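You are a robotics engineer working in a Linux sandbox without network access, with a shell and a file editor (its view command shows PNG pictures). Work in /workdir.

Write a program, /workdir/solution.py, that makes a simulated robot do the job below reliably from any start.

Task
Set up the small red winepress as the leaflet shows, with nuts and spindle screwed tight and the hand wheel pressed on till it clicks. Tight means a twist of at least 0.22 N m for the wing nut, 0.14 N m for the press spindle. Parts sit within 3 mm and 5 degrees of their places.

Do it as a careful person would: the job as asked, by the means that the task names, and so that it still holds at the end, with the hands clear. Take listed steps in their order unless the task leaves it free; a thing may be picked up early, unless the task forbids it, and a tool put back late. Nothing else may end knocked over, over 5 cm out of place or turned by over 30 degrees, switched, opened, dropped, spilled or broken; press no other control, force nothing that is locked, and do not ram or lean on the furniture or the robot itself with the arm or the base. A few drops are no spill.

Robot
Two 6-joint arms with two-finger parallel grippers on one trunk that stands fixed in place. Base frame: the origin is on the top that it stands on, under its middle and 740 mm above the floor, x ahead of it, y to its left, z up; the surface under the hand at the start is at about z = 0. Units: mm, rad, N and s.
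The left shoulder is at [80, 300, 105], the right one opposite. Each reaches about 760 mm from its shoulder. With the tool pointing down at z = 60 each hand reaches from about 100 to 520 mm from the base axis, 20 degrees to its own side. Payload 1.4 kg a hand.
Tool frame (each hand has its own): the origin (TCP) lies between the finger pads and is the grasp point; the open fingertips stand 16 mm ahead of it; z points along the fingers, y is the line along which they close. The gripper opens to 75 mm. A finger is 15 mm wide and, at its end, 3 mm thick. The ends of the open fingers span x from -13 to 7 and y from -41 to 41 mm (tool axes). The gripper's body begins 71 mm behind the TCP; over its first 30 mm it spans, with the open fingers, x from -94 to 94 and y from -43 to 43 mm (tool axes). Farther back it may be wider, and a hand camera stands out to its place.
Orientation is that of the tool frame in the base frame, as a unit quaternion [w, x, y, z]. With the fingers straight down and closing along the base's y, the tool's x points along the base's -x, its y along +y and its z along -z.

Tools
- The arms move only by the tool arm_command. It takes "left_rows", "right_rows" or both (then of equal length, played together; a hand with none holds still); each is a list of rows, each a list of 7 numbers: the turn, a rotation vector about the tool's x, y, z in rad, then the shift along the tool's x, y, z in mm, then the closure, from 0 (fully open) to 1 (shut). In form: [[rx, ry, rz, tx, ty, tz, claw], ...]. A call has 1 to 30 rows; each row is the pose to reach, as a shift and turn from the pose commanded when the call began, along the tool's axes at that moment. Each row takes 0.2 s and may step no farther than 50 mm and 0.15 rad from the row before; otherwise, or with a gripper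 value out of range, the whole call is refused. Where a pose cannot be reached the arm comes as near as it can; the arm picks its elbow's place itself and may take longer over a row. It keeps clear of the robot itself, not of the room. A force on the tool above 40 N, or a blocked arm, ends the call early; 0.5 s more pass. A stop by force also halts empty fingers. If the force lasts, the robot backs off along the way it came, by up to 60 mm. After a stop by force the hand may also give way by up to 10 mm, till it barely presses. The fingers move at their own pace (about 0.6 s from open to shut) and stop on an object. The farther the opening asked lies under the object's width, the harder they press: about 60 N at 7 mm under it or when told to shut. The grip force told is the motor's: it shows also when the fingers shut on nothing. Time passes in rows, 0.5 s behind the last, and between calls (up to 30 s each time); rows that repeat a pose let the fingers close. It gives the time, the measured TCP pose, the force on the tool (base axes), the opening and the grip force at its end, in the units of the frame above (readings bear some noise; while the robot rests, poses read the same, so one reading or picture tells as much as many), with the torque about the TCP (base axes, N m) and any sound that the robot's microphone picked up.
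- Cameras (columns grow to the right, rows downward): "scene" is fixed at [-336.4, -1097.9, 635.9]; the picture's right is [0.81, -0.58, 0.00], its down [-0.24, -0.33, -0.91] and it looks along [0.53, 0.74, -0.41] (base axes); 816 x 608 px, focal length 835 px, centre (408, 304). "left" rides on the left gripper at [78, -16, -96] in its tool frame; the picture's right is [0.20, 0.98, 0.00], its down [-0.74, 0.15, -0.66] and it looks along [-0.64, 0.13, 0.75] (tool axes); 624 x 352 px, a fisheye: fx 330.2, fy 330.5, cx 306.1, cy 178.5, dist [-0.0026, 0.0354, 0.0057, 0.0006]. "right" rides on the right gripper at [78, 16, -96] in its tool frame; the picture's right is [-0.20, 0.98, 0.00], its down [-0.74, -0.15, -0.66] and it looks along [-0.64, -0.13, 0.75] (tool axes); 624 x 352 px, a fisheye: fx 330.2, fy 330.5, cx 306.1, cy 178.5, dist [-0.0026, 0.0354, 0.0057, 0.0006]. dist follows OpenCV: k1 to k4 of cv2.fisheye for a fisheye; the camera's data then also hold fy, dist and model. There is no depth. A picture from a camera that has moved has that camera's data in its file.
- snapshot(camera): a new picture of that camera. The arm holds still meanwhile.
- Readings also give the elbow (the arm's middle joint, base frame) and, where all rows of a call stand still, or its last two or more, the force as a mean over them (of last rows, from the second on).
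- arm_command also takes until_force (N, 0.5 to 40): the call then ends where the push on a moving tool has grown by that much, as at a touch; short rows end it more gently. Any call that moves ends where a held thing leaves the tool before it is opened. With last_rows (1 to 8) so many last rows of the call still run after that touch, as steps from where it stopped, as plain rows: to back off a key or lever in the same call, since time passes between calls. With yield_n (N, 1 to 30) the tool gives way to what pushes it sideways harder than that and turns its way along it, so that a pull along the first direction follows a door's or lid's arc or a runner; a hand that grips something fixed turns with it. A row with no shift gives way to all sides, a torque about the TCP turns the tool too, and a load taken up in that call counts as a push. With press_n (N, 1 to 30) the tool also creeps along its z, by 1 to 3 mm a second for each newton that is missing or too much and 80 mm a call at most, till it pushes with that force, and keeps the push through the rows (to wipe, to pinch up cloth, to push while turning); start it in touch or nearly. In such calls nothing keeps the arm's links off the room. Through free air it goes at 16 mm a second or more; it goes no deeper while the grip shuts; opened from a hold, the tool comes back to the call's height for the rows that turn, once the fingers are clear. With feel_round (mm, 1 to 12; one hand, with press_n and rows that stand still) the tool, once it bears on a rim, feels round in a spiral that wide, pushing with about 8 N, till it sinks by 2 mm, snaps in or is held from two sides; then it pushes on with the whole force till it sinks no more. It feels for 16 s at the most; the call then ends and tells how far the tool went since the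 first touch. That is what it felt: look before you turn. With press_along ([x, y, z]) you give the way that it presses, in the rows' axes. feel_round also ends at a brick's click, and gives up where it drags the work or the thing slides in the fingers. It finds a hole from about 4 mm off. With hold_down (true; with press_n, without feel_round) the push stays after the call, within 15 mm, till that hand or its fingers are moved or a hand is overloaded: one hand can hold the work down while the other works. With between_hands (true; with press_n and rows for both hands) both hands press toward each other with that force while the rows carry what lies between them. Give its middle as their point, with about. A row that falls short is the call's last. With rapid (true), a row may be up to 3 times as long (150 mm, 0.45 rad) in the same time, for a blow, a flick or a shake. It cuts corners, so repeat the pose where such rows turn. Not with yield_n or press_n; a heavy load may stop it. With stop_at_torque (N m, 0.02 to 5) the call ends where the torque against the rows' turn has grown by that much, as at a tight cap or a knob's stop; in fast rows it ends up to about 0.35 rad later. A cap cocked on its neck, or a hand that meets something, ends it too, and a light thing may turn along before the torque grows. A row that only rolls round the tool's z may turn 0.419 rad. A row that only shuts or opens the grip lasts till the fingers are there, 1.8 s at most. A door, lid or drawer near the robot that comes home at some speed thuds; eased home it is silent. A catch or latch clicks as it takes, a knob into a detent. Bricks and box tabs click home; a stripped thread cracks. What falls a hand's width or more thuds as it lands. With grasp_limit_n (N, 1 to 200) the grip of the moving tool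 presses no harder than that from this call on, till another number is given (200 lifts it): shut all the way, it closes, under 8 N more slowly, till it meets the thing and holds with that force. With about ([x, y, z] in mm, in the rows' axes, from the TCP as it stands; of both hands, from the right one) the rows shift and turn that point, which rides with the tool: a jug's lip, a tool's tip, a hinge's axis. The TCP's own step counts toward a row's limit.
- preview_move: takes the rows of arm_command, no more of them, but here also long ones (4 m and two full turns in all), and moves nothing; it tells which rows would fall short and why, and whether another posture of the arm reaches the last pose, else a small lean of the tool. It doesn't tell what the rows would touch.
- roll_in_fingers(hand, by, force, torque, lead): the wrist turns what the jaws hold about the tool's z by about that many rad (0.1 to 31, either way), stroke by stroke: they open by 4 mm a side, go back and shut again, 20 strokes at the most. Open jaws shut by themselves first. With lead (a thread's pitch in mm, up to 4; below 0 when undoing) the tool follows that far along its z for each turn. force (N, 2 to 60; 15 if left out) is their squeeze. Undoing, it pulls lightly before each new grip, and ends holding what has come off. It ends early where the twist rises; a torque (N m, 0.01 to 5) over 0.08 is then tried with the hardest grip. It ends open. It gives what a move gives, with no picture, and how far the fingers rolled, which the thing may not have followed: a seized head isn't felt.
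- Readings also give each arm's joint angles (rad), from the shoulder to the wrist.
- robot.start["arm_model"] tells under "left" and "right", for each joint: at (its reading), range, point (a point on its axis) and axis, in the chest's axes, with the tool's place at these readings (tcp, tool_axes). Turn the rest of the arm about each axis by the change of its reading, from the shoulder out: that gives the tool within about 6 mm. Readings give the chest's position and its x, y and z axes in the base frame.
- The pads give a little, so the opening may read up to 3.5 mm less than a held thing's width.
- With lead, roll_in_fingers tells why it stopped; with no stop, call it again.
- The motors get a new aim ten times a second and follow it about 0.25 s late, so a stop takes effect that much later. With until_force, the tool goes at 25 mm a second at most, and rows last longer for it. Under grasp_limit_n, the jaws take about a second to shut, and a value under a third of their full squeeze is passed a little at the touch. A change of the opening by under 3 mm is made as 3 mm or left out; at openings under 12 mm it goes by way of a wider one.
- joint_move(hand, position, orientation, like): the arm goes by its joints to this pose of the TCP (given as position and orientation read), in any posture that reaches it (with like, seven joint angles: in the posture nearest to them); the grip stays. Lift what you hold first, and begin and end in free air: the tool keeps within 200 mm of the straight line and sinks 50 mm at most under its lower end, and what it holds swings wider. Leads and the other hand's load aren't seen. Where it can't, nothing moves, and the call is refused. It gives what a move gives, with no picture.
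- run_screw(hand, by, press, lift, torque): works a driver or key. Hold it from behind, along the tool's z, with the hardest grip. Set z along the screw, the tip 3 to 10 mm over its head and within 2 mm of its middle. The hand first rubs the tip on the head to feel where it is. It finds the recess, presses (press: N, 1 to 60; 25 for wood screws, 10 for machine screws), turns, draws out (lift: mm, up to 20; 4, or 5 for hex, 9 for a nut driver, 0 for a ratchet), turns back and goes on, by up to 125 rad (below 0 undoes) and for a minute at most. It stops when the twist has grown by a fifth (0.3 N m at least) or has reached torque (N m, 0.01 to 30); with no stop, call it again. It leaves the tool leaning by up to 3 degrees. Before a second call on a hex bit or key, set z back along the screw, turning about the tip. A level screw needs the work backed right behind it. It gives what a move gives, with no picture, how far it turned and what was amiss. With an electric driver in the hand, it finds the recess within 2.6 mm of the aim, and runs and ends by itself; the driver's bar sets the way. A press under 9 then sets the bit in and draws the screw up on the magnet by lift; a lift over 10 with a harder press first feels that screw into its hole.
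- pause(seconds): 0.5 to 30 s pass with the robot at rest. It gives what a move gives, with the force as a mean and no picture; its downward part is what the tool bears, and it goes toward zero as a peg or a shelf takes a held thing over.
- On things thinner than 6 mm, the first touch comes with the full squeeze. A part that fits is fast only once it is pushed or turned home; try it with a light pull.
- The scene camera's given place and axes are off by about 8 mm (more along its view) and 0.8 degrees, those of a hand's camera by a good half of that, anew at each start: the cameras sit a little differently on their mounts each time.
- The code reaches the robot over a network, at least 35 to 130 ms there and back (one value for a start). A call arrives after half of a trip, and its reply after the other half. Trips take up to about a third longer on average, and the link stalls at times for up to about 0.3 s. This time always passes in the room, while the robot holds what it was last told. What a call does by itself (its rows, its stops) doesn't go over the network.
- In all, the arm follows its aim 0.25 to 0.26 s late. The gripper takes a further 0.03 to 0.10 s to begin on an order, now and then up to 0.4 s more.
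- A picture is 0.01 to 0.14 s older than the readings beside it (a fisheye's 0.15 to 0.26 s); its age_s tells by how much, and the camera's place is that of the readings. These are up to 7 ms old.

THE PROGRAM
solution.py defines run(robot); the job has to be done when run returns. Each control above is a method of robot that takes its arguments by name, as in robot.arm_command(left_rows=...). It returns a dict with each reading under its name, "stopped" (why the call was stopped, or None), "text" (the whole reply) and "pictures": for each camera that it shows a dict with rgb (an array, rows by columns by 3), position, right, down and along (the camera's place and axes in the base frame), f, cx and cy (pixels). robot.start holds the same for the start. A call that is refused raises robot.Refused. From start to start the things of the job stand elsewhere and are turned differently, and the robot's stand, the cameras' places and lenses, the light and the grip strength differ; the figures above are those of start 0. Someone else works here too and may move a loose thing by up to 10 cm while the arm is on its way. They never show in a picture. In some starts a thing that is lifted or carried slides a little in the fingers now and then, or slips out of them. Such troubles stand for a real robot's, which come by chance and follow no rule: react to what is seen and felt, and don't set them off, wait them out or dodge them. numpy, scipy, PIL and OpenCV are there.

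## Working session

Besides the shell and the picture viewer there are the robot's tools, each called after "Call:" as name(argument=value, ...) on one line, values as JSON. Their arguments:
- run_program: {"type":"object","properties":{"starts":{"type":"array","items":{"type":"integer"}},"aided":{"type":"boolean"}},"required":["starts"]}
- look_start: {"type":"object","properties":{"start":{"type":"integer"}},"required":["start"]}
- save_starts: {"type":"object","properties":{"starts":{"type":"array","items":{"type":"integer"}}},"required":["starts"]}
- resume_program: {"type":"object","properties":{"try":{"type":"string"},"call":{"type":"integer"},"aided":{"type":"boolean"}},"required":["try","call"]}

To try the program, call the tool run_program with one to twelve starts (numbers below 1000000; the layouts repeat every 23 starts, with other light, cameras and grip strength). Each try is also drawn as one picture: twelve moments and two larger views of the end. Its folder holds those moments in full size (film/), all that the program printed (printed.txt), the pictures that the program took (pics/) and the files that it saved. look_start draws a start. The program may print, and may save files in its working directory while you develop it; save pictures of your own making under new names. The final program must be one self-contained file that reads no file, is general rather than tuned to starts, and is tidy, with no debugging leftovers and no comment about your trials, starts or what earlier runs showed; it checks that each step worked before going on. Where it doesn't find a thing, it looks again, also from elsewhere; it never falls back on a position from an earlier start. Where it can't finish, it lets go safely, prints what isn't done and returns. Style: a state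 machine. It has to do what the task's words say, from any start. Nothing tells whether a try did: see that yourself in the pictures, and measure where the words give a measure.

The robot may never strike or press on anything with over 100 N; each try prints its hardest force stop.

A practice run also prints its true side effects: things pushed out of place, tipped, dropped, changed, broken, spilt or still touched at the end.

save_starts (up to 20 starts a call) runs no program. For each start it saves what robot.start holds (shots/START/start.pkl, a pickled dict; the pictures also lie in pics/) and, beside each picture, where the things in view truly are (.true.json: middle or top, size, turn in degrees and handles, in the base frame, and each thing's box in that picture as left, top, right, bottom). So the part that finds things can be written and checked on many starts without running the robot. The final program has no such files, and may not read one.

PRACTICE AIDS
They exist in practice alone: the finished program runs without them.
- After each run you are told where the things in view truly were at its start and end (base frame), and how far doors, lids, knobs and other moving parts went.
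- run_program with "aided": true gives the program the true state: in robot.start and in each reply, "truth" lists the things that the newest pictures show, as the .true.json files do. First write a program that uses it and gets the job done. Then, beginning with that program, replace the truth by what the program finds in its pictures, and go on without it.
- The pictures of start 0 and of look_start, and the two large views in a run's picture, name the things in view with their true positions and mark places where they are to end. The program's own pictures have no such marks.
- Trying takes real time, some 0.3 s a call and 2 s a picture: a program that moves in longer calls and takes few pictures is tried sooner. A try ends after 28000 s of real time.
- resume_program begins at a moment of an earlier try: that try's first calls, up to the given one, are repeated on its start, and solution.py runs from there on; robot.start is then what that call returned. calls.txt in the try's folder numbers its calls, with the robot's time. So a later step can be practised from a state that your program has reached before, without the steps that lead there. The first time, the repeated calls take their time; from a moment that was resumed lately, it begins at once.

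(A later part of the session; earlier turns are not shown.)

Call:
run_program(starts=[2,4,5,6,8,10,11,12,14,15,16,17], aided=true)

```text
start 2: the program ran to its end; ended at 95 s after 46 calls; force stops 0; side effects: none; picture: runs/020_start2/film.png
truly, at the start (base frame, mm): juice beaker middle [490.0, 313.0, 20.0], turned -6.0 degrees; stave ring middle [395.0, 537.0, 11.0], turned -90.0 degrees; oak stave middle [214.0, 676.0, 51.0], turned -93.0 degrees; oak stave middle [211.0, 633.0, 51.0], turned -93.0 degrees; oak stave middle [209.0, 590.0, 51.0], turned -93.0 degrees; oak stave middle [207.0, 547.0, 51.0], turned -93.0 degrees; oak stave middle [272.0, 673.0, 51.0], turned -93.0 degrees; oak stave middle [269.0, 630.0, 51.0], turned -93.0 degrees; oak stave middle [267.0, 587.0, 51.0], turned -93.0 degrees; oak stave middle [265.0, 544.0, 51.0], turned -93.0 degrees; basket hoop middle [632.0, 621.0, 9.0], turned 3.0 degrees; pomace parcel middle [579.0, -34.0, 18.0], turned 17.0 degrees; oak plunger middle [493.0, 121.0, 33.0], turned 167.0 degrees; press yoke middle [354.0, 420.0, 7.0], turned 16.0 degrees; wing nut middle [478.0, -177.0, 9.0], turned -36.0 degrees; wing nut middle [258.0, 33.0, 9.0], turned -124.0 degrees
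truly, at the end (base frame, mm): juice beaker middle [490.0, 313.0, 20.0], turned -6.0 degrees; stave ring middle [395.0, 537.0, 11.0], turned -90.0 degrees; oak stave middle [214.0, 676.0, 51.0], turned -93.0 degrees; oak stave middle [211.0, 633.0, 51.0], turned -93.0 degrees; oak stave middle [209.0, 590.0, 51.0], turned -93.0 degrees; oak stave middle [207.0, 547.0, 51.0], turned -93.0 degrees; oak stave middle [272.0, 673.0, 51.0], turned -93.0 degrees; oak stave middle [269.0, 630.0, 51.0], turned -93.0 degrees; oak stave middle [267.0, 587.0, 51.0], turned -93.0 degrees; oak stave middle [265.0, 544.0, 51.0], turned -93.0 degrees; basket hoop middle [632.0, 621.0, 9.0], turned 3.0 degrees; pomace parcel middle [579.0, -34.0, 18.0], turned 17.0 degrees; oak plunger middle [493.0, 121.0, 33.0], turned 167.0 degrees; press yoke middle [354.0, 420.0, 7.0], turned 16.0 degrees; wing nut middle [478.0, -177.0, 9.0], turned -36.0 degrees; wing nut middle [258.0, 33.0, 9.0], turned -124.0 degrees
[46] CRASH )
           ~~~~~~~~~~~~~~~~~~~~~~~~~~^^
  File "solution.py", line 2489, in fetch
    if not (self.hand.approach(plan.thing, plan.twin, plan.hold) and self.hand.take(plan.thing, plan.twin, plan.hold)):
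            ~~~~~~~~~~~~~~~~~~^^^^^^^^^^^^^^^^^^^^^^^^^^^^^^^^^^
  File "solution.py", line 2120, in approach
    arm.grip(hold.opening)
    ~~~~~~~~^^^^^^^^^^^^^^
  File "solution.py", line 1261, in grip
    self.send([self.aim] * 2, grasp_limit_n=force)
    ~~~~~~~~~^^^^^^^^^^^^^^^^^^^^^^^^^^^^^^^^^^^^^
  File "solution.py", line 1192, in send
    aims = np.r_[[self.aim], within_limits(aims, 0.005)]
                             ~~~~~~~~~~~~~^^^^^^^^^^^^^
  File "solution.py", line 1103, in within_limits
    lack = np.maximum(0, JOINT_LOW[2] + margin - q[..., 2:3])
                                                 ~^^^^^^^^^^
TypeError: list indices must be integers or slices, not tuple

start 4: the program ran to its end; ended at 100 s after 46 calls; force stops 0; side effects: none; picture: runs/020_start4/film.png
truly, at the start (base frame, mm): juice beaker middle [208.0, -297.0, 20.0], turned -111.0 degrees; stave ring middle [434.0, 180.0, 11.0], turned -93.0 degrees; oak stave middle [255.0, 305.0, 51.0], turned -86.0 degrees; oak stave middle [258.0, 262.0, 51.0], turned -86.0 degrees; oak stave middle [261.0, 219.0, 51.0], turned -86.0 degrees; oak stave middle [264.0, 176.0, 51.0], turned -86.0 degrees; oak stave middle [313.0, 309.0, 51.0], turned -86.0 degrees; oak stave middle [316.0, 266.0, 51.0], turned -86.0 degrees; oak stave middle [319.0, 223.0, 51.0], turned -86.0 degrees; oak stave middle [322.0, 180.0, 51.0], turned -86.0 degrees; basket hoop middle [475.0, 326.0, 9.0], turned -102.0 degrees; pomace parcel middle [561.0, -417.0, 18.0], turned -44.0 degrees; oak plunger middle [451.0, -490.0, 33.0], turned -145.0 degrees; press yoke middle [331.0, 70.0, 7.0], turned -177.0 degrees; wing nut middle [449.0, -214.0, 9.0], turned 142.0 degrees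; wing nut middle [435.0, -152.0, 9.0], turned 65.0 degrees
truly, at the end (base frame, mm): juice beaker middle [208.0, -297.0, 20.0], turned -111.0 degrees; stave ring middle [434.0, 180.0, 11.0], turned -93.0 degrees; oak stave middle [255.0, 305.0, 51.0], turned -86.0 degrees; oak stave middle [258.0, 262.0, 51.0], turned -86.0 degrees; oak stave middle [261.0, 219.0, 51.0], turned -86.0 degrees; oak stave middle [264.0, 176.0, 51.0], turned -86.0 degrees; oak stave middle [313.0, 309.0, 51.0], turned -86.0 degrees; oak stave middle [316.0, 266.0, 51.0], turned -86.0 degrees; oak stave middle [319.0, 223.0, 51.0], turned -86.0 degrees; oak stave middle [322.0, 180.0, 51.0], turned -86.0 degrees; basket hoop middle [475.0, 326.0, 9.0], turned -102.0 degrees; pomace parcel middle [561.0, -417.0, 18.0], turned -44.0 degrees; oak plunger middle [451.0, -490.0, 33.0], turned -145.0 degrees; press yoke middle [331.0, 70.0, 7.0], turned -177.0 degrees; wing nut middle [449.0, -214.0, 9.0], turned 142.0 degrees; wing nut middle [435.0, -152.0, 9.0], turned 65.0 degrees
[46] CRASH )
           ~~~~~~~~~~~~~~~~~~~~~~~~~~^^
  File "solution.py", line 2489, in fetch
    if not (self.hand.approach(plan.thing, plan.twin, plan.hold) and self.hand.take(plan.thing, plan.twin, plan.hold)):
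            ~~~~~~~~~~~~~~~~~~^^^^^^^^^^^^^^^^^^^^^^^^^^^^^^^^^^
  File "solution.py", line 2120, in approach
    arm.grip(hold.opening)
    ~~~~~~~~^^^^^^^^^^^^^^
  File "solution.py", line 1261, in grip
    self.send([self.aim] * 2, grasp_limit_n=force)
    ~~~~~~~~~^^^^^^^^^^^^^^^^^^^^^^^^^^^^^^^^^^^^^
  File "solution.py", line 1192, in send
    aims = np.r_[[self.aim], within_limits(aims, 0.005)]
                             ~~~~~~~~~~~~~^^^^^^^^^^^^^
  File "solution.py", line 1103, in within_limits
    lack = np.maximum(0, JOINT_LOW[2] + margin - q[..., 2:3])
                                                 ~^^^^^^^^^^
TypeError: list indices must be integers or slices, not tuple

start 5: the program ran to its end; ended at 96 s after 46 calls; force stops 0; side effects: none; picture: runs/020_start5/film.png
truly, at the start (base frame, mm): juice beaker middle [193.0, -380.0, 20.0], turned 11.0 degrees; stave ring middle [473.0, 86.0, 11.0], turned -88.0 degrees; oak stave middle [201.0, 243.0, 51.0], turned -51.0 degrees; oak stave middle [228.0, 210.0, 51.0], turned -51.0 degrees; oak stave middle [255.0, 177.0, 51.0], turned -51.0 degrees; oak stave middle [282.0, 143.0, 51.0], turned -51.0 degrees; oak stave middle [245.0, 280.0, 51.0], turned -51.0 degrees; oak stave middle [273.0, 247.0, 51.0], turned -51.0 degrees; oak stave middle [300.0, 213.0, 51.0], turned -51.0 degrees; oak stave middle [327.0, 180.0, 51.0], turned -51.0 degrees; basket hoop middle [535.0, 266.0, 9.0], turned -121.0 degrees; pomace parcel middle [222.0, -521.0, 18.0], turned 19.0 degrees; oak plunger middle [387.0, -351.0, 33.0], turned -113.0 degrees; press yoke middle [218.0, -1.0, 7.0], turned 177.0 degrees; wing nut middle [462.0, -515.0, 9.0], turned -81.0 degrees; wing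 nut middle [644.0, -467.0, 9.0], turned -131.0 degrees
truly, at the end (base frame, mm): juice beaker middle [193.0, -380.0, 20.0], turned 11.0 degrees; stave ring middle [473.0, 86.0, 11.0], turned -88.0 degrees; oak stave middle [201.0, 243.0, 51.0], turned -51.0 degrees; oak stave middle [228.0, 210.0, 51.0], turned -51.0 degrees; oak stave middle [255.0, 177.0, 51.0], turned -51.0 degrees; oak stave middle [245.0, 280.0, 51.0], turned -51.0 degrees; oak stave middle [273.0, 247.0, 51.0], turned -51.0 degrees; basket hoop middle [535.0, 266.0, 9.0], turned -121.0 degrees; pomace parcel middle [222.0, -521.0, 18.0], turned 19.0 degrees; oak plunger middle [387.0, -351.0, 33.0], turned -113.0 degrees; press yoke middle [218.0, -1.0, 7.0], turned 177.0 degrees; wing nut middle [462.0, -515.0, 9.0], turned -81.0 degrees; wing nut middle [644.0, -467.0, 9.0], turned -131.0 degrees; press spindle middle [510.0, -223.0, 12.0], turned -70.0 degrees; hand wheel middle [490.0, -377.0, 7.0], turned -108.0 degrees; screw holder middle [393.0, -460.0, 17.0], turned -90.0 degrees
[46] CRASH )
           ~~~~~~~~~~~~~~~~~~~~~~~~~~^^
  File "solution.py", line 2489, in fetch
    if not (self.hand.approach(plan.thing, plan.twin, plan.hold) and self.hand.take(plan.thing, plan.twin, plan.hold)):
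            ~~~~~~~~~~~~~~~~~~^^^^^^^^^^^^^^^^^^^^^^^^^^^^^^^^^^
  File "solution.py", line 2120, in approach
    arm.grip(hold.opening)
    ~~~~~~~~^^^^^^^^^^^^^^
  File "solution.py", line 1261, in grip
    self.send([self.aim] * 2, grasp_limit_n=force)
    ~~~~~~~~~^^^^^^^^^^^^^^^^^^^^^^^^^^^^^^^^^^^^^
  File "solution.py", line 1192, in send
    aims = np.r_[[self.aim], within_limits(aims, 0.005)]
                             ~~~~~~~~~~~~~^^^^^^^^^^^^^
  File "solution.py", line 1103, in within_limits
    lack = np.maximum(0, JOINT_LOW[2] + margin - q[..., 2:3])
                                                 ~^^^^^^^^^^
TypeError: list indices must be integers or slices, not tuple

start 6: the program ran to its end; ended at 95 s after 46 calls; force stops 0; side effects: none; picture: runs/020_start6/film.png
truly, at the start (base frame, mm): juice beaker middle [478.0, -249.0, 20.0], turned 90.0 degrees; stave ring middle [562.0, 134.0, 11.0], turned -96.0 degrees; oak stave middle [225.0, 268.0, 51.0], turned -91.0 degrees; oak stave middle [225.0, 225.0, 51.0], turned -91.0 degrees; oak stave middle [224.0, 182.0, 51.0], turned -91.0 degrees; oak stave middle [224.0, 139.0, 51.0], turned -91.0 degrees; oak stave middle [283.0, 267.0, 51.0], turned -91.0 degrees; oak stave middle [283.0, 224.0, 51.0], turned -91.0 degrees; oak stave middle [282.0, 181.0, 51.0], turned -91.0 degrees; oak stave middle [282.0, 138.0, 51.0], turned -91.0 degrees; basket hoop middle [410.0, 184.0, 9.0], turned 179.0 degrees; pomace parcel middle [164.0, -254.0, 18.0], turned 5.0 degrees; oak plunger middle [413.0, -365.0, 33.0], turned -80.0 degrees; press yoke middle [313.0, 44.0, 7.0], turned -180.0 degrees; wing nut middle [121.0, -400.0, 9.0], turned -130.0 degrees; wing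 nut middle [255.0, -535.0, 9.0], turned 85.0 degrees
truly, at the end (base frame, mm): juice beaker middle [478.0, -249.0, 20.0], turned 90.0 degrees; stave ring middle [562.0, 134.0, 11.0], turned -96.0 degrees; oak stave middle [225.0, 268.0, 51.0], turned -91.0 degrees; oak stave middle [225.0, 225.0, 51.0], turned -91.0 degrees; oak stave middle [224.0, 182.0, 51.0], turned -91.0 degrees; oak stave middle [283.0, 267.0, 51.0], turned -91.0 degrees; basket hoop middle [410.0, 184.0, 9.0], turned 179.0 degrees; pomace parcel middle [164.0, -254.0, 18.0], turned 5.0 degrees; oak plunger middle [413.0, -365.0, 33.0], turned -80.0 degrees; press yoke middle [313.0, 44.0, 7.0], turned -180.0 degrees; wing nut middle [121.0, -400.0, 9.0], turned -130.0 degrees; wing nut middle [255.0, -535.0, 9.0], turned 85.0 degrees; press spindle middle [302.0, -386.0, 12.0], turned 172.0 degrees; hand wheel middle [590.0, -440.0, 7.0], turned -44.0 degrees; screw holder middle [393.0, -460.0, 17.0], turned -90.0 degrees; rubber seal middle [308.0, -620.0, 16.0], turned -90.0 degrees
[46] CRASH )
           ~~~~~~~~~~~~~~~~~~~~~~~~~~^^
  File "solution.py", line 2489, in fetch
    if not (self.hand.approach(plan.thing, plan.twin, plan.hold) and self.hand.take(plan.thing, plan.twin, plan.hold)):
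            ~~~~~~~~~~~~~~~~~~^^^^^^^^^^^^^^^^^^^^^^^^^^^^^^^^^^
  File "solution.py", line 2120, in approach
    arm.grip(hold.opening)
    ~~~~~~~~^^^^^^^^^^^^^^
  File "solution.py", line 1261, in grip
    self.send([self.aim] * 2, grasp_limit_n=force)
    ~~~~~~~~~^^^^^^^^^^^^^^^^^^^^^^^^^^^^^^^^^^^^^
  File "solution.py", line 1192, in send
    aims = np.r_[[self.aim], within_limits(aims, 0.005)]
                             ~~~~~~~~~~~~~^^^^^^^^^^^^^
  File "solution.py", line 1103, in within_limits
    lack = np.maximum(0, JOINT_LOW[2] + margin - q[..., 2:3])
                                                 ~^^^^^^^^^^
TypeError: list indices must be integers or slices, not tuple

start 8: the program ran to its end; ended at 96 s after 46 calls; force stops 0; side effects: none; picture: runs/020_start8/film.png
truly, at the start (base frame, mm): juice beaker middle [496.0, -135.0, 20.0], turned -30.0 degrees; stave ring middle [483.0, 177.0, 11.0], turned -84.0 degrees; oak stave middle [307.0, 291.0, 51.0], turned -87.0 degrees; oak stave middle [310.0, 248.0, 51.0], turned -87.0 degrees; oak stave middle [312.0, 205.0, 51.0], turned -87.0 degrees; oak stave middle [315.0, 162.0, 51.0], turned -87.0 degrees; oak stave middle [365.0, 294.0, 51.0], turned -87.0 degrees; oak stave middle [368.0, 252.0, 51.0], turned -87.0 degrees; oak stave middle [370.0, 209.0, 51.0], turned -87.0 degrees; oak stave middle [373.0, 166.0, 51.0], turned -87.0 degrees; basket hoop middle [502.0, 332.0, 9.0], turned -26.0 degrees; pomace parcel middle [477.0, -460.0, 18.0], turned -140.0 degrees; oak plunger middle [581.0, -444.0, 33.0], turned 9.0 degrees; press yoke middle [376.0, 47.0, 7.0], turned -172.0 degrees; wing nut middle [235.0, -348.0, 9.0], turned -49.0 degrees; wing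 nut middle [316.0, -283.0, 9.0], turned 33.0 degrees
truly, at the end (base frame, mm): juice beaker middle [496.0, -135.0, 20.0], turned -30.0 degrees; oak stave middle [307.0, 291.0, 51.0], turned -87.0 degrees; oak stave middle [312.0, 205.0, 51.0], turned -87.0 degrees; oak stave middle [315.0, 162.0, 51.0], turned -87.0 degrees; oak stave middle [365.0, 294.0, 51.0], turned -87.0 degrees; oak stave middle [373.0, 166.0, 51.0], turned -87.0 degrees; basket hoop middle [502.0, 332.0, 9.0], turned -26.0 degrees; pomace parcel middle [477.0, -460.0, 18.0], turned -140.0 degrees; oak plunger middle [581.0, -444.0, 33.0], turned 9.0 degrees; press yoke middle [376.0, 47.0, 7.0], turned -172.0 degrees; wing nut middle [235.0, -348.0, 9.0], turned -49.0 degrees; wing nut middle [316.0, -283.0, 9.0], turned 33.0 degrees; press spindle middle [465.0, -299.0, 12.0], turned 55.0 degrees; hand wheel middle [286.0, -463.0, 7.0], turned 43.0 degrees; screw holder middle [393.0, -410.0, 17.0], turned -90.0 degrees; rubber seal middle [308.0, -570.0, 16.0], turned -90.0 degrees
[46] CRASH )
           ~~~~~~~~~~~~~~~~~~~~~~~~~~^^
  File "solution.py", line 2489, in fetch
    if not (self.hand.approach(plan.thing, plan.twin, plan.hold) and self.hand.take(plan.thing, plan.twin, plan.hold)):
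            ~~~~~~~~~~~~~~~~~~^^^^^^^^^^^^^^^^^^^^^^^^^^^^^^^^^^
  File "solution.py", line 2120, in approach
    arm.grip(hold.opening)
    ~~~~~~~~^^^^^^^^^^^^^^
  File "solution.py", line 1261, in grip
    self.send([self.aim] * 2, grasp_limit_n=force)
    ~~~~~~~~~^^^^^^^^^^^^^^^^^^^^^^^^^^^^^^^^^^^^^
  File "solution.py", line 1192, in send
    aims = np.r_[[self.aim], within_limits(aims, 0.005)]
                             ~~~~~~~~~~~~~^^^^^^^^^^^^^
  File "solution.py", line 1103, in within_limits
    lack = np.maximum(0, JOINT_LOW[2] + margin - q[..., 2:3])
                                                 ~^^^^^^^^^^
TypeError: list indices must be integers or slices, not tuple

start 10: the program ran to its end; ended at 95 s after 46 calls; force stops 0; side effects: none; picture: runs/020_start10/film.png
truly, at the start (base frame, mm): juice beaker middle [195.0, -371.0, 20.0], turned 115.0 degrees; stave ring middle [458.0, 171.0, 11.0], turned -81.0 degrees; oak stave middle [214.0, 306.0, 51.0], turned -119.0 degrees; oak stave middle [193.0, 268.0, 51.0], turned -119.0 degrees; oak stave middle [172.0, 230.0, 51.0], turned -119.0 degrees; oak stave middle [152.0, 193.0, 51.0], turned -119.0 degrees; oak stave middle [265.0, 277.0, 51.0], turned -119.0 degrees; oak stave middle [244.0, 240.0, 51.0], turned -119.0 degrees; oak stave middle [223.0, 202.0, 51.0], turned -119.0 degrees; oak stave middle [202.0, 165.0, 51.0], turned -119.0 degrees; basket hoop middle [603.0, 296.0, 9.0], turned 95.0 degrees; pomace parcel middle [578.0, -373.0, 18.0], turned 51.0 degrees; oak plunger middle [397.0, -303.0, 33.0], turned -40.0 degrees; press yoke middle [350.0, 50.0, 7.0], turned -178.0 degrees; wing nut middle [479.0, -418.0, 9.0], turned 151.0 degrees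; wing nut middle [478.0, -116.0, 9.0], turned -173.0 degrees
truly, at the end (base frame, mm): juice beaker middle [195.0, -371.0, 20.0], turned 115.0 degrees; stave ring middle [458.0, 171.0, 11.0], turned -81.0 degrees; oak stave middle [214.0, 306.0, 51.0], turned -119.0 degrees; oak stave middle [193.0, 268.0, 51.0], turned -119.0 degrees; oak stave middle [172.0, 230.0, 51.0], turned -119.0 degrees; oak stave middle [152.0, 193.0, 51.0], turned -119.0 degrees; oak stave middle [265.0, 277.0, 51.0], turned -119.0 degrees; oak stave middle [244.0, 240.0, 51.0], turned -119.0 degrees; oak stave middle [223.0, 202.0, 51.0], turned -119.0 degrees; oak stave middle [202.0, 165.0, 51.0], turned -119.0 degrees; basket hoop middle [603.0, 296.0, 9.0], turned 95.0 degrees; pomace parcel middle [578.0, -373.0, 18.0], turned 51.0 degrees; oak plunger middle [397.0, -303.0, 33.0], turned -40.0 degrees; press yoke middle [350.0, 50.0, 7.0], turned -178.0 degrees; wing nut middle [479.0, -418.0, 9.0], turned 151.0 degrees; wing nut middle [478.0, -116.0, 9.0], turned -173.0 degrees
[46] CRASH )
           ~~~~~~~~~~~~~~~~~~~~~~~~~~^^
  File "solution.py", line 2489, in fetch
    if not (self.hand.approach(plan.thing, plan.twin, plan.hold) and self.hand.take(plan.thing, plan.twin, plan.hold)):
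            ~~~~~~~~~~~~~~~~~~^^^^^^^^^^^^^^^^^^^^^^^^^^^^^^^^^^
  File "solution.py", line 2120, in approach
    arm.grip(hold.opening)
    ~~~~~~~~^^^^^^^^^^^^^^
  File "solution.py", line 1261, in grip
    self.send([self.aim] * 2, grasp_limit_n=force)
    ~~~~~~~~~^^^^^^^^^^^^^^^^^^^^^^^^^^^^^^^^^^^^^
  File "solution.py", line 1192, in send
    aims = np.r_[[self.aim], within_limits(aims, 0.005)]
                             ~~~~~~~~~~~~~^^^^^^^^^^^^^
  File "solution.py", line 1103, in within_limits
    lack = np.maximum(0, JOINT_LOW[2] + margin - q[..., 2:3])
                                                 ~^^^^^^^^^^
TypeError: list indices must be integers or slices, not tuple

start 11: the program ran to its end; ended at 95 s after 46 calls; force stops 0; side effects: none; picture: runs/020_start11/film.png
truly, at the start (base frame, mm): juice beaker middle [279.0, -398.0, 20.0], turned 146.0 degrees; stave ring middle [478.0, 96.0, 11.0], turned -89.0 degrees; oak stave middle [313.0, 273.0, 51.0], turned -90.0 degrees; oak stave middle [313.0, 230.0, 51.0], turned -90.0 degrees; oak stave middle [313.0, 187.0, 51.0], turned -90.0 degrees; oak stave middle [313.0, 144.0, 51.0], turned -90.0 degrees; oak stave middle [371.0, 274.0, 51.0], turned -90.0 degrees; oak stave middle [371.0, 231.0, 51.0], turned -90.0 degrees; oak stave middle [371.0, 188.0, 51.0], turned -90.0 degrees; oak stave middle [371.0, 145.0, 51.0], turned -90.0 degrees; basket hoop middle [634.0, 197.0, 9.0], turned -45.0 degrees; pomace parcel middle [205.0, -553.0, 18.0], turned -169.0 degrees; oak plunger middle [567.0, -549.0, 33.0], turned -107.0 degrees; press yoke middle [209.0, 13.0, 7.0], turned 163.0 degrees; wing nut middle [512.0, -147.0, 9.0], turned -16.0 degrees;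 press spindle middle [468.0, -447.0, 12.0], turned 143.0 degrees
truly, at the end (base frame, mm): juice beaker middle [279.0, -398.0, 20.0], turned 146.0 degrees; stave ring middle [478.0, 96.0, 11.0], turned -89.0 degrees; oak stave middle [313.0, 273.0, 51.0], turned -90.0 degrees; oak stave middle [313.0, 230.0, 51.0], turned -90.0 degrees; oak stave middle [313.0, 187.0, 51.0], turned -90.0 degrees; oak stave middle [313.0, 144.0, 51.0], turned -90.0 degrees; oak stave middle [371.0, 274.0, 51.0], turned -90.0 degrees; oak stave middle [371.0, 231.0, 51.0], turned -90.0 degrees; oak stave middle [371.0, 188.0, 51.0], turned -90.0 degrees; oak stave middle [371.0, 145.0, 51.0], turned -90.0 degrees; basket hoop middle [634.0, 197.0, 9.0], turned -45.0 degrees; pomace parcel middle [205.0, -553.0, 18.0], turned -169.0 degrees; oak plunger middle [567.0, -549.0, 33.0], turned -107.0 degrees; press yoke middle [209.0, 13.0, 7.0], turned 163.0 degrees; wing nut middle [512.0, -147.0, 9.0], turned -16.0 degrees; wing nut middle [582.0, -436.0, 9.0], turned -114.0 degrees
[46] CRASH )
           ~~~~~~~~~~~~~~~~~~~~~~~~~~^^
  File "solution.py", line 2489, in fetch
    if not (self.hand.approach(plan.thing, plan.twin, plan.hold) and self.hand.take(plan.thing, plan.twin, plan.hold)):
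            ~~~~~~~~~~~~~~~~~~^^^^^^^^^^^^^^^^^^^^^^^^^^^^^^^^^^
  File "solution.py", line 2120, in approach
    arm.grip(hold.opening)
    ~~~~~~~~^^^^^^^^^^^^^^
  File "solution.py", line 1261, in grip
    self.send([self.aim] * 2, grasp_limit_n=force)
    ~~~~~~~~~^^^^^^^^^^^^^^^^^^^^^^^^^^^^^^^^^^^^^
  File "solution.py", line 1192, in send
    aims = np.r_[[self.aim], within_limits(aims, 0.005)]
                             ~~~~~~~~~~~~~^^^^^^^^^^^^^
  File "solution.py", line 1103, in within_limits
    lack = np.maximum(0, JOINT_LOW[2] + margin - q[..., 2:3])
                                                 ~^^^^^^^^^^
TypeError: list indices must be integers or slices, not tuple

start 12: the program ran to its end; ended at 98 s after 46 calls; force stops 0; side effects: none; picture: runs/020_start12/film.png
truly, at the start (base frame, mm): juice beaker middle [276.0, -358.0, 20.0], turned 33.0 degrees; stave ring middle [477.0, 191.0, 11.0], turned -84.0 degrees; oak stave middle [287.0, 279.0, 51.0], turned -82.0 degrees; oak stave middle [294.0, 237.0, 51.0], turned -82.0 degrees; oak stave middle [300.0, 194.0, 51.0], turned -82.0 degrees; oak stave middle [306.0, 152.0, 51.0], turned -82.0 degrees; oak stave middle [345.0, 288.0, 51.0], turned -82.0 degrees; oak stave middle [351.0, 245.0, 51.0], turned -82.0 degrees; oak stave middle [357.0, 203.0, 51.0], turned -82.0 degrees; oak stave middle [363.0, 160.0, 51.0], turned -82.0 degrees; basket hoop middle [505.0, 346.0, 9.0], turned -84.0 degrees; pomace parcel middle [229.0, -457.0, 18.0], turned 131.0 degrees; oak plunger middle [388.0, -310.0, 33.0], turned -90.0 degrees; press yoke middle [396.0, 74.0, 7.0], turned 11.0 degrees; wing nut middle [484.0, -377.0, 9.0], turned -68.0 degrees; wing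 nut middle [540.0, -404.0, 9.0], turned 14.0 degrees
truly, at the end (base frame, mm): juice beaker middle [276.0, -358.0, 20.0], turned 33.0 degrees; stave ring middle [477.0, 191.0, 11.0], turned -84.0 degrees; oak stave middle [287.0, 279.0, 51.0], turned -82.0 degrees; oak stave middle [294.0, 237.0, 51.0], turned -82.0 degrees; oak stave middle [300.0, 194.0, 51.0], turned -82.0 degrees; oak stave middle [306.0, 152.0, 51.0], turned -82.0 degrees; oak stave middle [345.0, 288.0, 51.0], turned -82.0 degrees; basket hoop middle [505.0, 346.0, 9.0], turned -84.0 degrees; pomace parcel middle [229.0, -457.0, 18.0], turned 131.0 degrees; oak plunger middle [388.0, -310.0, 33.0], turned -90.0 degrees; press yoke middle [396.0, 74.0, 7.0], turned 11.0 degrees; wing nut middle [484.0, -377.0, 9.0], turned -68.0 degrees; wing nut middle [540.0, -404.0, 9.0], turned 14.0 degrees; press spindle middle [495.0, -282.0, 12.0], turned -126.0 degrees; hand wheel middle [490.0, -116.0, 7.0], turned -171.0 degrees; screw holder middle [393.0, -410.0, 17.0], turned -90.0 degrees
[46] CRASH )
           ~~~~~~~~~~~~~~~~~~~~~~~~~~^^
  File "solution.py", line 2489, in fetch
    if not (self.hand.approach(plan.thing, plan.twin, plan.hold) and self.hand.take(plan.thing, plan.twin, plan.hold)):
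            ~~~~~~~~~~~~~~~~~~^^^^^^^^^^^^^^^^^^^^^^^^^^^^^^^^^^
  File "solution.py", line 2120, in approach
    arm.grip(hold.opening)
    ~~~~~~~~^^^^^^^^^^^^^^
  File "solution.py", line 1261, in grip
    self.send([self.aim] * 2, grasp_limit_n=force)
    ~~~~~~~~~^^^^^^^^^^^^^^^^^^^^^^^^^^^^^^^^^^^^^
  File "solution.py", line 1192, in send
    aims = np.r_[[self.aim], within_limits(aims, 0.005)]
                             ~~~~~~~~~~~~~^^^^^^^^^^^^^
  File "solution.py", line 1103, in within_limits
    lack = np.maximum(0, JOINT_LOW[2] + margin - q[..., 2:3])
                                                 ~^^^^^^^^^^
TypeError: list indices must be integers or slices, not tuple

start 14: the program ran to its end; ended at 95 s after 46 calls; force stops 0; side effects: none; picture: runs/020_start14/film.png
truly, at the start (base frame, mm): juice beaker middle [491.0, 193.0, 20.0], turned -49.0 degrees; stave ring middle [528.0, 546.0, 11.0], turned -177.0 degrees; oak stave middle [249.0, 629.0, 51.0], turned -110.0 degrees; oak stave middle [234.0, 589.0, 51.0], turned -110.0 degrees; oak stave middle [219.0, 549.0, 51.0], turned -110.0 degrees; oak stave middle [204.0, 508.0, 51.0], turned -110.0 degrees; oak stave middle [304.0, 609.0, 51.0], turned -110.0 degrees; oak stave middle [289.0, 569.0, 51.0], turned -110.0 degrees; oak stave middle [274.0, 528.0, 51.0], turned -110.0 degrees; oak stave middle [259.0, 488.0, 51.0], turned -110.0 degrees; basket hoop middle [523.0, 718.0, 9.0], turned -151.0 degrees; pomace parcel middle [482.0, -104.0, 18.0], turned 21.0 degrees; oak plunger middle [119.0, 64.0, 33.0], turned -95.0 degrees; press yoke middle [475.0, 352.0, 7.0], turned -95.0 degrees; wing nut middle [667.0, -35.0, 9.0], turned 78.0 degrees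; wing nut middle [602.0, -63.0, 9.0], turned -161.0 degrees
truly, at the end (base frame, mm): juice beaker middle [491.0, 193.0, 20.0], turned -49.0 degrees; stave ring middle [528.0, 546.0, 11.0], turned -177.0 degrees; oak stave middle [249.0, 629.0, 51.0], turned -110.0 degrees; oak stave middle [234.0, 589.0, 51.0], turned -110.0 degrees; oak stave middle [219.0, 549.0, 51.0], turned -110.0 degrees; oak stave middle [204.0, 508.0, 51.0], turned -110.0 degrees; oak stave middle [304.0, 609.0, 51.0], turned -110.0 degrees; oak stave middle [289.0, 569.0, 51.0], turned -110.0 degrees; oak stave middle [274.0, 528.0, 51.0], turned -110.0 degrees; oak stave middle [259.0, 488.0, 51.0], turned -110.0 degrees; basket hoop middle [523.0, 718.0, 9.0], turned -151.0 degrees; pomace parcel middle [482.0, -104.0, 18.0], turned 21.0 degrees; oak plunger middle [119.0, 64.0, 33.0], turned -95.0 degrees; press yoke middle [475.0, 352.0, 7.0], turned -95.0 degrees; wing nut middle [667.0, -35.0, 9.0], turned 78.0 degrees; wing nut middle [602.0, -63.0, 9.0], turned -161.0 degrees
[46] CRASH )
           ~~~~~~~~~~~~~~~~~~~~~~~~~~^^
  File "solution.py", line 2489, in fetch
    if not (self.hand.approach(plan.thing, plan.twin, plan.hold) and self.hand.take(plan.thing, plan.twin, plan.hold)):
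            ~~~~~~~~~~~~~~~~~~^^^^^^^^^^^^^^^^^^^^^^^^^^^^^^^^^^
  File "solution.py", line 2120, in approach
    arm.grip(hold.opening)
    ~~~~~~~~^^^^^^^^^^^^^^
  File "solution.py", line 1261, in grip
    self.send([self.aim] * 2, grasp_limit_n=force)
    ~~~~~~~~~^^^^^^^^^^^^^^^^^^^^^^^^^^^^^^^^^^^^^
  File "solution.py", line 1192, in send
    aims = np.r_[[self.aim], within_limits(aims, 0.005)]
                             ~~~~~~~~~~~~~^^^^^^^^^^^^^
  File "solution.py", line 1103, in within_limits
    lack = np.maximum(0, JOINT_LOW[2] + margin - q[..., 2:3])
                                                 ~^^^^^^^^^^
TypeError: list indices must be integers or slices, not tuple

start 15: the program ran to its end; ended at 98 s after 46 calls; force stops 0; side effects: none; picture: runs/020_start15/film.png
truly, at the start (base frame, mm): juice beaker middle [133.0, 114.0, 20.0], turned 43.0 degrees; stave ring middle [493.0, 540.0, 11.0], turned -111.0 degrees; oak stave middle [295.0, 633.0, 51.0], turned -89.0 degrees; oak stave middle [295.0, 590.0, 51.0], turned -89.0 degrees; oak stave middle [295.0, 547.0, 51.0], turned -89.0 degrees; oak stave middle [296.0, 504.0, 51.0], turned -89.0 degrees; oak stave middle [353.0, 634.0, 51.0], turned -89.0 degrees; oak stave middle [353.0, 591.0, 51.0], turned -89.0 degrees; oak stave middle [353.0, 548.0, 51.0], turned -89.0 degrees; oak stave middle [354.0, 505.0, 51.0], turned -89.0 degrees; basket hoop middle [513.0, 734.0, 9.0], turned -39.0 degrees; pomace parcel middle [172.0, -35.0, 18.0], turned 89.0 degrees; oak plunger middle [294.0, -77.0, 33.0], turned -172.0 degrees; press yoke middle [170.0, 525.0, 7.0], turned 130.0 degrees; wing nut middle [471.0, 138.0, 9.0], turned 138.0 degrees; wing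 nut middle [285.0, 18.0, 9.0], turned 167.0 degrees
truly, at the end (base frame, mm): juice beaker middle [133.0, 114.0, 20.0], turned 43.0 degrees; stave ring middle [493.0, 540.0, 11.0], turned -111.0 degrees; oak stave middle [295.0, 633.0, 51.0], turned -89.0 degrees; oak stave middle [295.0, 590.0, 51.0], turned -89.0 degrees; oak stave middle [295.0, 547.0, 51.0], turned -89.0 degrees; oak stave middle [296.0, 504.0, 51.0], turned -89.0 degrees; oak stave middle [353.0, 634.0, 51.0], turned -89.0 degrees; oak stave middle [353.0, 591.0, 51.0], turned -89.0 degrees; oak stave middle [353.0, 548.0, 51.0], turned -89.0 degrees; oak stave middle [354.0, 505.0, 51.0], turned -89.0 degrees; basket hoop middle [513.0, 734.0, 9.0], turned -39.0 degrees; pomace parcel middle [172.0, -35.0, 18.0], turned 89.0 degrees; oak plunger middle [294.0, -77.0, 33.0], turned -172.0 degrees; press yoke middle [170.0, 525.0, 7.0], turned 130.0 degrees; wing nut middle [471.0, 138.0, 9.0], turned 138.0 degrees; wing nut middle [285.0, 18.0, 9.0], turned 167.0 degrees
[46] CRASH )
           ~~~~~~~~~~~~~~~~~~~~~~~~~~^^
  File "solution.py", line 2489, in fetch
    if not (self.hand.approach(plan.thing, plan.twin, plan.hold) and self.hand.take(plan.thing, plan.twin, plan.hold)):
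            ~~~~~~~~~~~~~~~~~~^^^^^^^^^^^^^^^^^^^^^^^^^^^^^^^^^^
  File "solution.py", line 2120, in approach
    arm.grip(hold.opening)
    ~~~~~~~~^^^^^^^^^^^^^^
  File "solution.py", line 1261, in grip
    self.send([self.aim] * 2, grasp_limit_n=force)
    ~~~~~~~~~^^^^^^^^^^^^^^^^^^^^^^^^^^^^^^^^^^^^^
  File "solution.py", line 1192, in send
    aims = np.r_[[self.aim], within_limits(aims, 0.005)]
                             ~~~~~~~~~~~~~^^^^^^^^^^^^^
  File "solution.py", line 1103, in within_limits
    lack = np.maximum(0, JOINT_LOW[2] + margin - q[..., 2:3])
                                                 ~^^^^^^^^^^
TypeError: list indices must be integers or slices, not tuple

start 16: the program ran to its end; ended at 97 s after 46 calls; force stops 0; side effects: none; picture: runs/020_start16/film.png
truly, at the start (base frame, mm): juice beaker middle [329.0, -485.0, 20.0], turned -87.0 degrees; stave ring middle [541.0, 201.0, 11.0], turned 173.0 degrees; oak stave middle [200.0, 285.0, 51.0], turned -65.0 degrees; oak stave middle [218.0, 246.0, 51.0], turned -65.0 degrees; oak stave middle [236.0, 207.0, 51.0], turned -65.0 degrees; oak stave middle [254.0, 168.0, 51.0], turned -65.0 degrees; oak stave middle [253.0, 309.0, 51.0], turned -65.0 degrees; oak stave middle [271.0, 270.0, 51.0], turned -65.0 degrees; oak stave middle [289.0, 231.0, 51.0], turned -65.0 degrees; oak stave middle [307.0, 192.0, 51.0], turned -65.0 degrees; basket hoop middle [429.0, 361.0, 9.0], turned -68.0 degrees; pomace parcel middle [223.0, -400.0, 18.0], turned -9.0 degrees; oak plunger middle [229.0, -307.0, 33.0], turned -172.0 degrees; press yoke middle [217.0, 85.0, 7.0], turned 6.0 degrees; wing nut middle [425.0, -209.0, 9.0], turned 65.0 degrees; wing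 nut middle [438.0, -492.0, 9.0], turned -27.0 degrees
truly, at the end (base frame, mm): juice beaker middle [329.0, -485.0, 20.0], turned -87.0 degrees; stave ring middle [541.0, 201.0, 11.0], turned 173.0 degrees; oak stave middle [236.0, 207.0, 51.0], turned -65.0 degrees; oak stave middle [254.0, 168.0, 51.0], turned -65.0 degrees; oak stave middle [307.0, 192.0, 51.0], turned -65.0 degrees; basket hoop middle [429.0, 361.0, 9.0], turned -68.0 degrees; pomace parcel middle [223.0, -400.0, 18.0], turned -9.0 degrees; oak plunger middle [229.0, -307.0, 33.0], turned -172.0 degrees; press yoke middle [217.0, 85.0, 7.0], turned 6.0 degrees; wing nut middle [425.0, -209.0, 9.0], turned 65.0 degrees; wing nut middle [438.0, -492.0, 9.0], turned -27.0 degrees; press spindle middle [483.0, -383.0, 12.0], turned -93.0 degrees; hand wheel middle [399.0, -302.0, 7.0], turned -96.0 degrees; screw holder middle [343.0, -410.0, 17.0], turned -90.0 degrees; rubber seal middle [258.0, -570.0, 16.0], turned -90.0 degrees; seal rest middle [258.0, -570.0, 7.0], turned -90.0 degrees
[46] CRASH )
           ~~~~~~~~~~~~~~~~~~~~~~~~~~^^
  File "solution.py", line 2489, in fetch
    if not (self.hand.approach(plan.thing, plan.twin, plan.hold) and self.hand.take(plan.thing, plan.twin, plan.hold)):
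            ~~~~~~~~~~~~~~~~~~^^^^^^^^^^^^^^^^^^^^^^^^^^^^^^^^^^
  File "solution.py", line 2120, in approach
    arm.grip(hold.opening)
    ~~~~~~~~^^^^^^^^^^^^^^
  File "solution.py", line 1261, in grip
    self.send([self.aim] * 2, grasp_limit_n=force)
    ~~~~~~~~~^^^^^^^^^^^^^^^^^^^^^^^^^^^^^^^^^^^^^
  File "solution.py", line 1192, in send
    aims = np.r_[[self.aim], within_limits(aims, 0.005)]
                             ~~~~~~~~~~~~~^^^^^^^^^^^^^
  File "solution.py", line 1103, in within_limits
    lack = np.maximum(0, JOINT_LOW[2] + margin - q[..., 2:3])
                                                 ~^^^^^^^^^^
TypeError: list indices must be integers or slices, not tuple

start 17: the program ran to its end; ended at 98 s after 46 calls; force stops 0; side effects: none; picture: runs/020_start17/film.png
truly, at the start (base frame, mm): juice beaker middle [158.0, -212.0, 20.0], turned 173.0 degrees; stave ring middle [451.0, 184.0, 11.0], turned -66.0 degrees; oak stave middle [170.0, 267.0, 51.0], turned -55.0 degrees; oak stave middle [195.0, 231.0, 51.0], turned -55.0 degrees; oak stave middle [219.0, 196.0, 51.0], turned -55.0 degrees; oak stave middle [244.0, 161.0, 51.0], turned -55.0 degrees; oak stave middle [218.0, 300.0, 51.0], turned -55.0 degrees; oak stave middle [243.0, 264.0, 51.0], turned -55.0 degrees; oak stave middle [267.0, 229.0, 51.0], turned -55.0 degrees; oak stave middle [292.0, 194.0, 51.0], turned -55.0 degrees; basket hoop middle [501.0, 359.0, 9.0], turned -152.0 degrees; pomace parcel middle [232.0, -397.0, 18.0], turned 19.0 degrees; oak plunger middle [518.0, -508.0, 33.0], turned 80.0 degrees; press yoke middle [217.0, 58.0, 7.0], turned 3.0 degrees; wing nut middle [491.0, -126.0, 9.0], turned 159.0 degrees; wing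 nut middle [459.0, -375.0, 9.0], turned 60.0 degrees
truly, at the end (base frame, mm): juice beaker middle [158.0, -212.0, 20.0], turned 173.0 degrees; stave ring middle [451.0, 184.0, 11.0], turned -66.0 degrees; oak stave middle [170.0, 267.0, 51.0], turned -55.0 degrees; oak stave middle [195.0, 231.0, 51.0], turned -55.0 degrees; oak stave middle [219.0, 196.0, 51.0], turned -55.0 degrees; oak stave middle [244.0, 161.0, 51.0], turned -55.0 degrees; oak stave middle [218.0, 300.0, 51.0], turned -55.0 degrees; oak stave middle [243.0, 264.0, 51.0], turned -55.0 degrees; oak stave middle [267.0, 229.0, 51.0], turned -55.0 degrees; oak stave middle [292.0, 194.0, 51.0], turned -55.0 degrees; basket hoop middle [501.0, 359.0, 9.0], turned -152.0 degrees; pomace parcel middle [232.0, -397.0, 18.0], turned 19.0 degrees; oak plunger middle [518.0, -508.0, 33.0], turned 80.0 degrees; press yoke middle [217.0, 58.0, 7.0], turned 3.0 degrees; wing nut middle [491.0, -126.0, 9.0], turned 159.0 degrees; wing nut middle [459.0, -375.0, 9.0], turned 60.0 degrees
[46] CRASH )
           ~~~~~~~~~~~~~~~~~~~~~~~~~~^^
  File "solution.py", line 2489, in fetch
    if not (self.hand.approach(plan.thing, plan.twin, plan.hold) and self.hand.take(plan.thing, plan.twin, plan.hold)):
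            ~~~~~~~~~~~~~~~~~~^^^^^^^^^^^^^^^^^^^^^^^^^^^^^^^^^^
  File "solution.py", line 2120, in approach
    arm.grip(hold.opening)
    ~~~~~~~~^^^^^^^^^^^^^^
  File "solution.py", line 1261, in grip
    self.send([self.aim] * 2, grasp_limit_n=force)
    ~~~~~~~~~^^^^^^^^^^^^^^^^^^^^^^^^^^^^^^^^^^^^^
  File "solution.py", line 1192, in send
    aims = np.r_[[self.aim], within_limits(aims, 0.005)]
                             ~~~~~~~~~~~~~^^^^^^^^^^^^^
  File "solution.py", line 1103, in within_limits
    lack = np.maximum(0, JOINT_LOW[2] + margin - q[..., 2:3])
                                                 ~^^^^^^^^^^
TypeError: list indices must be integers or slices, not tuple
```

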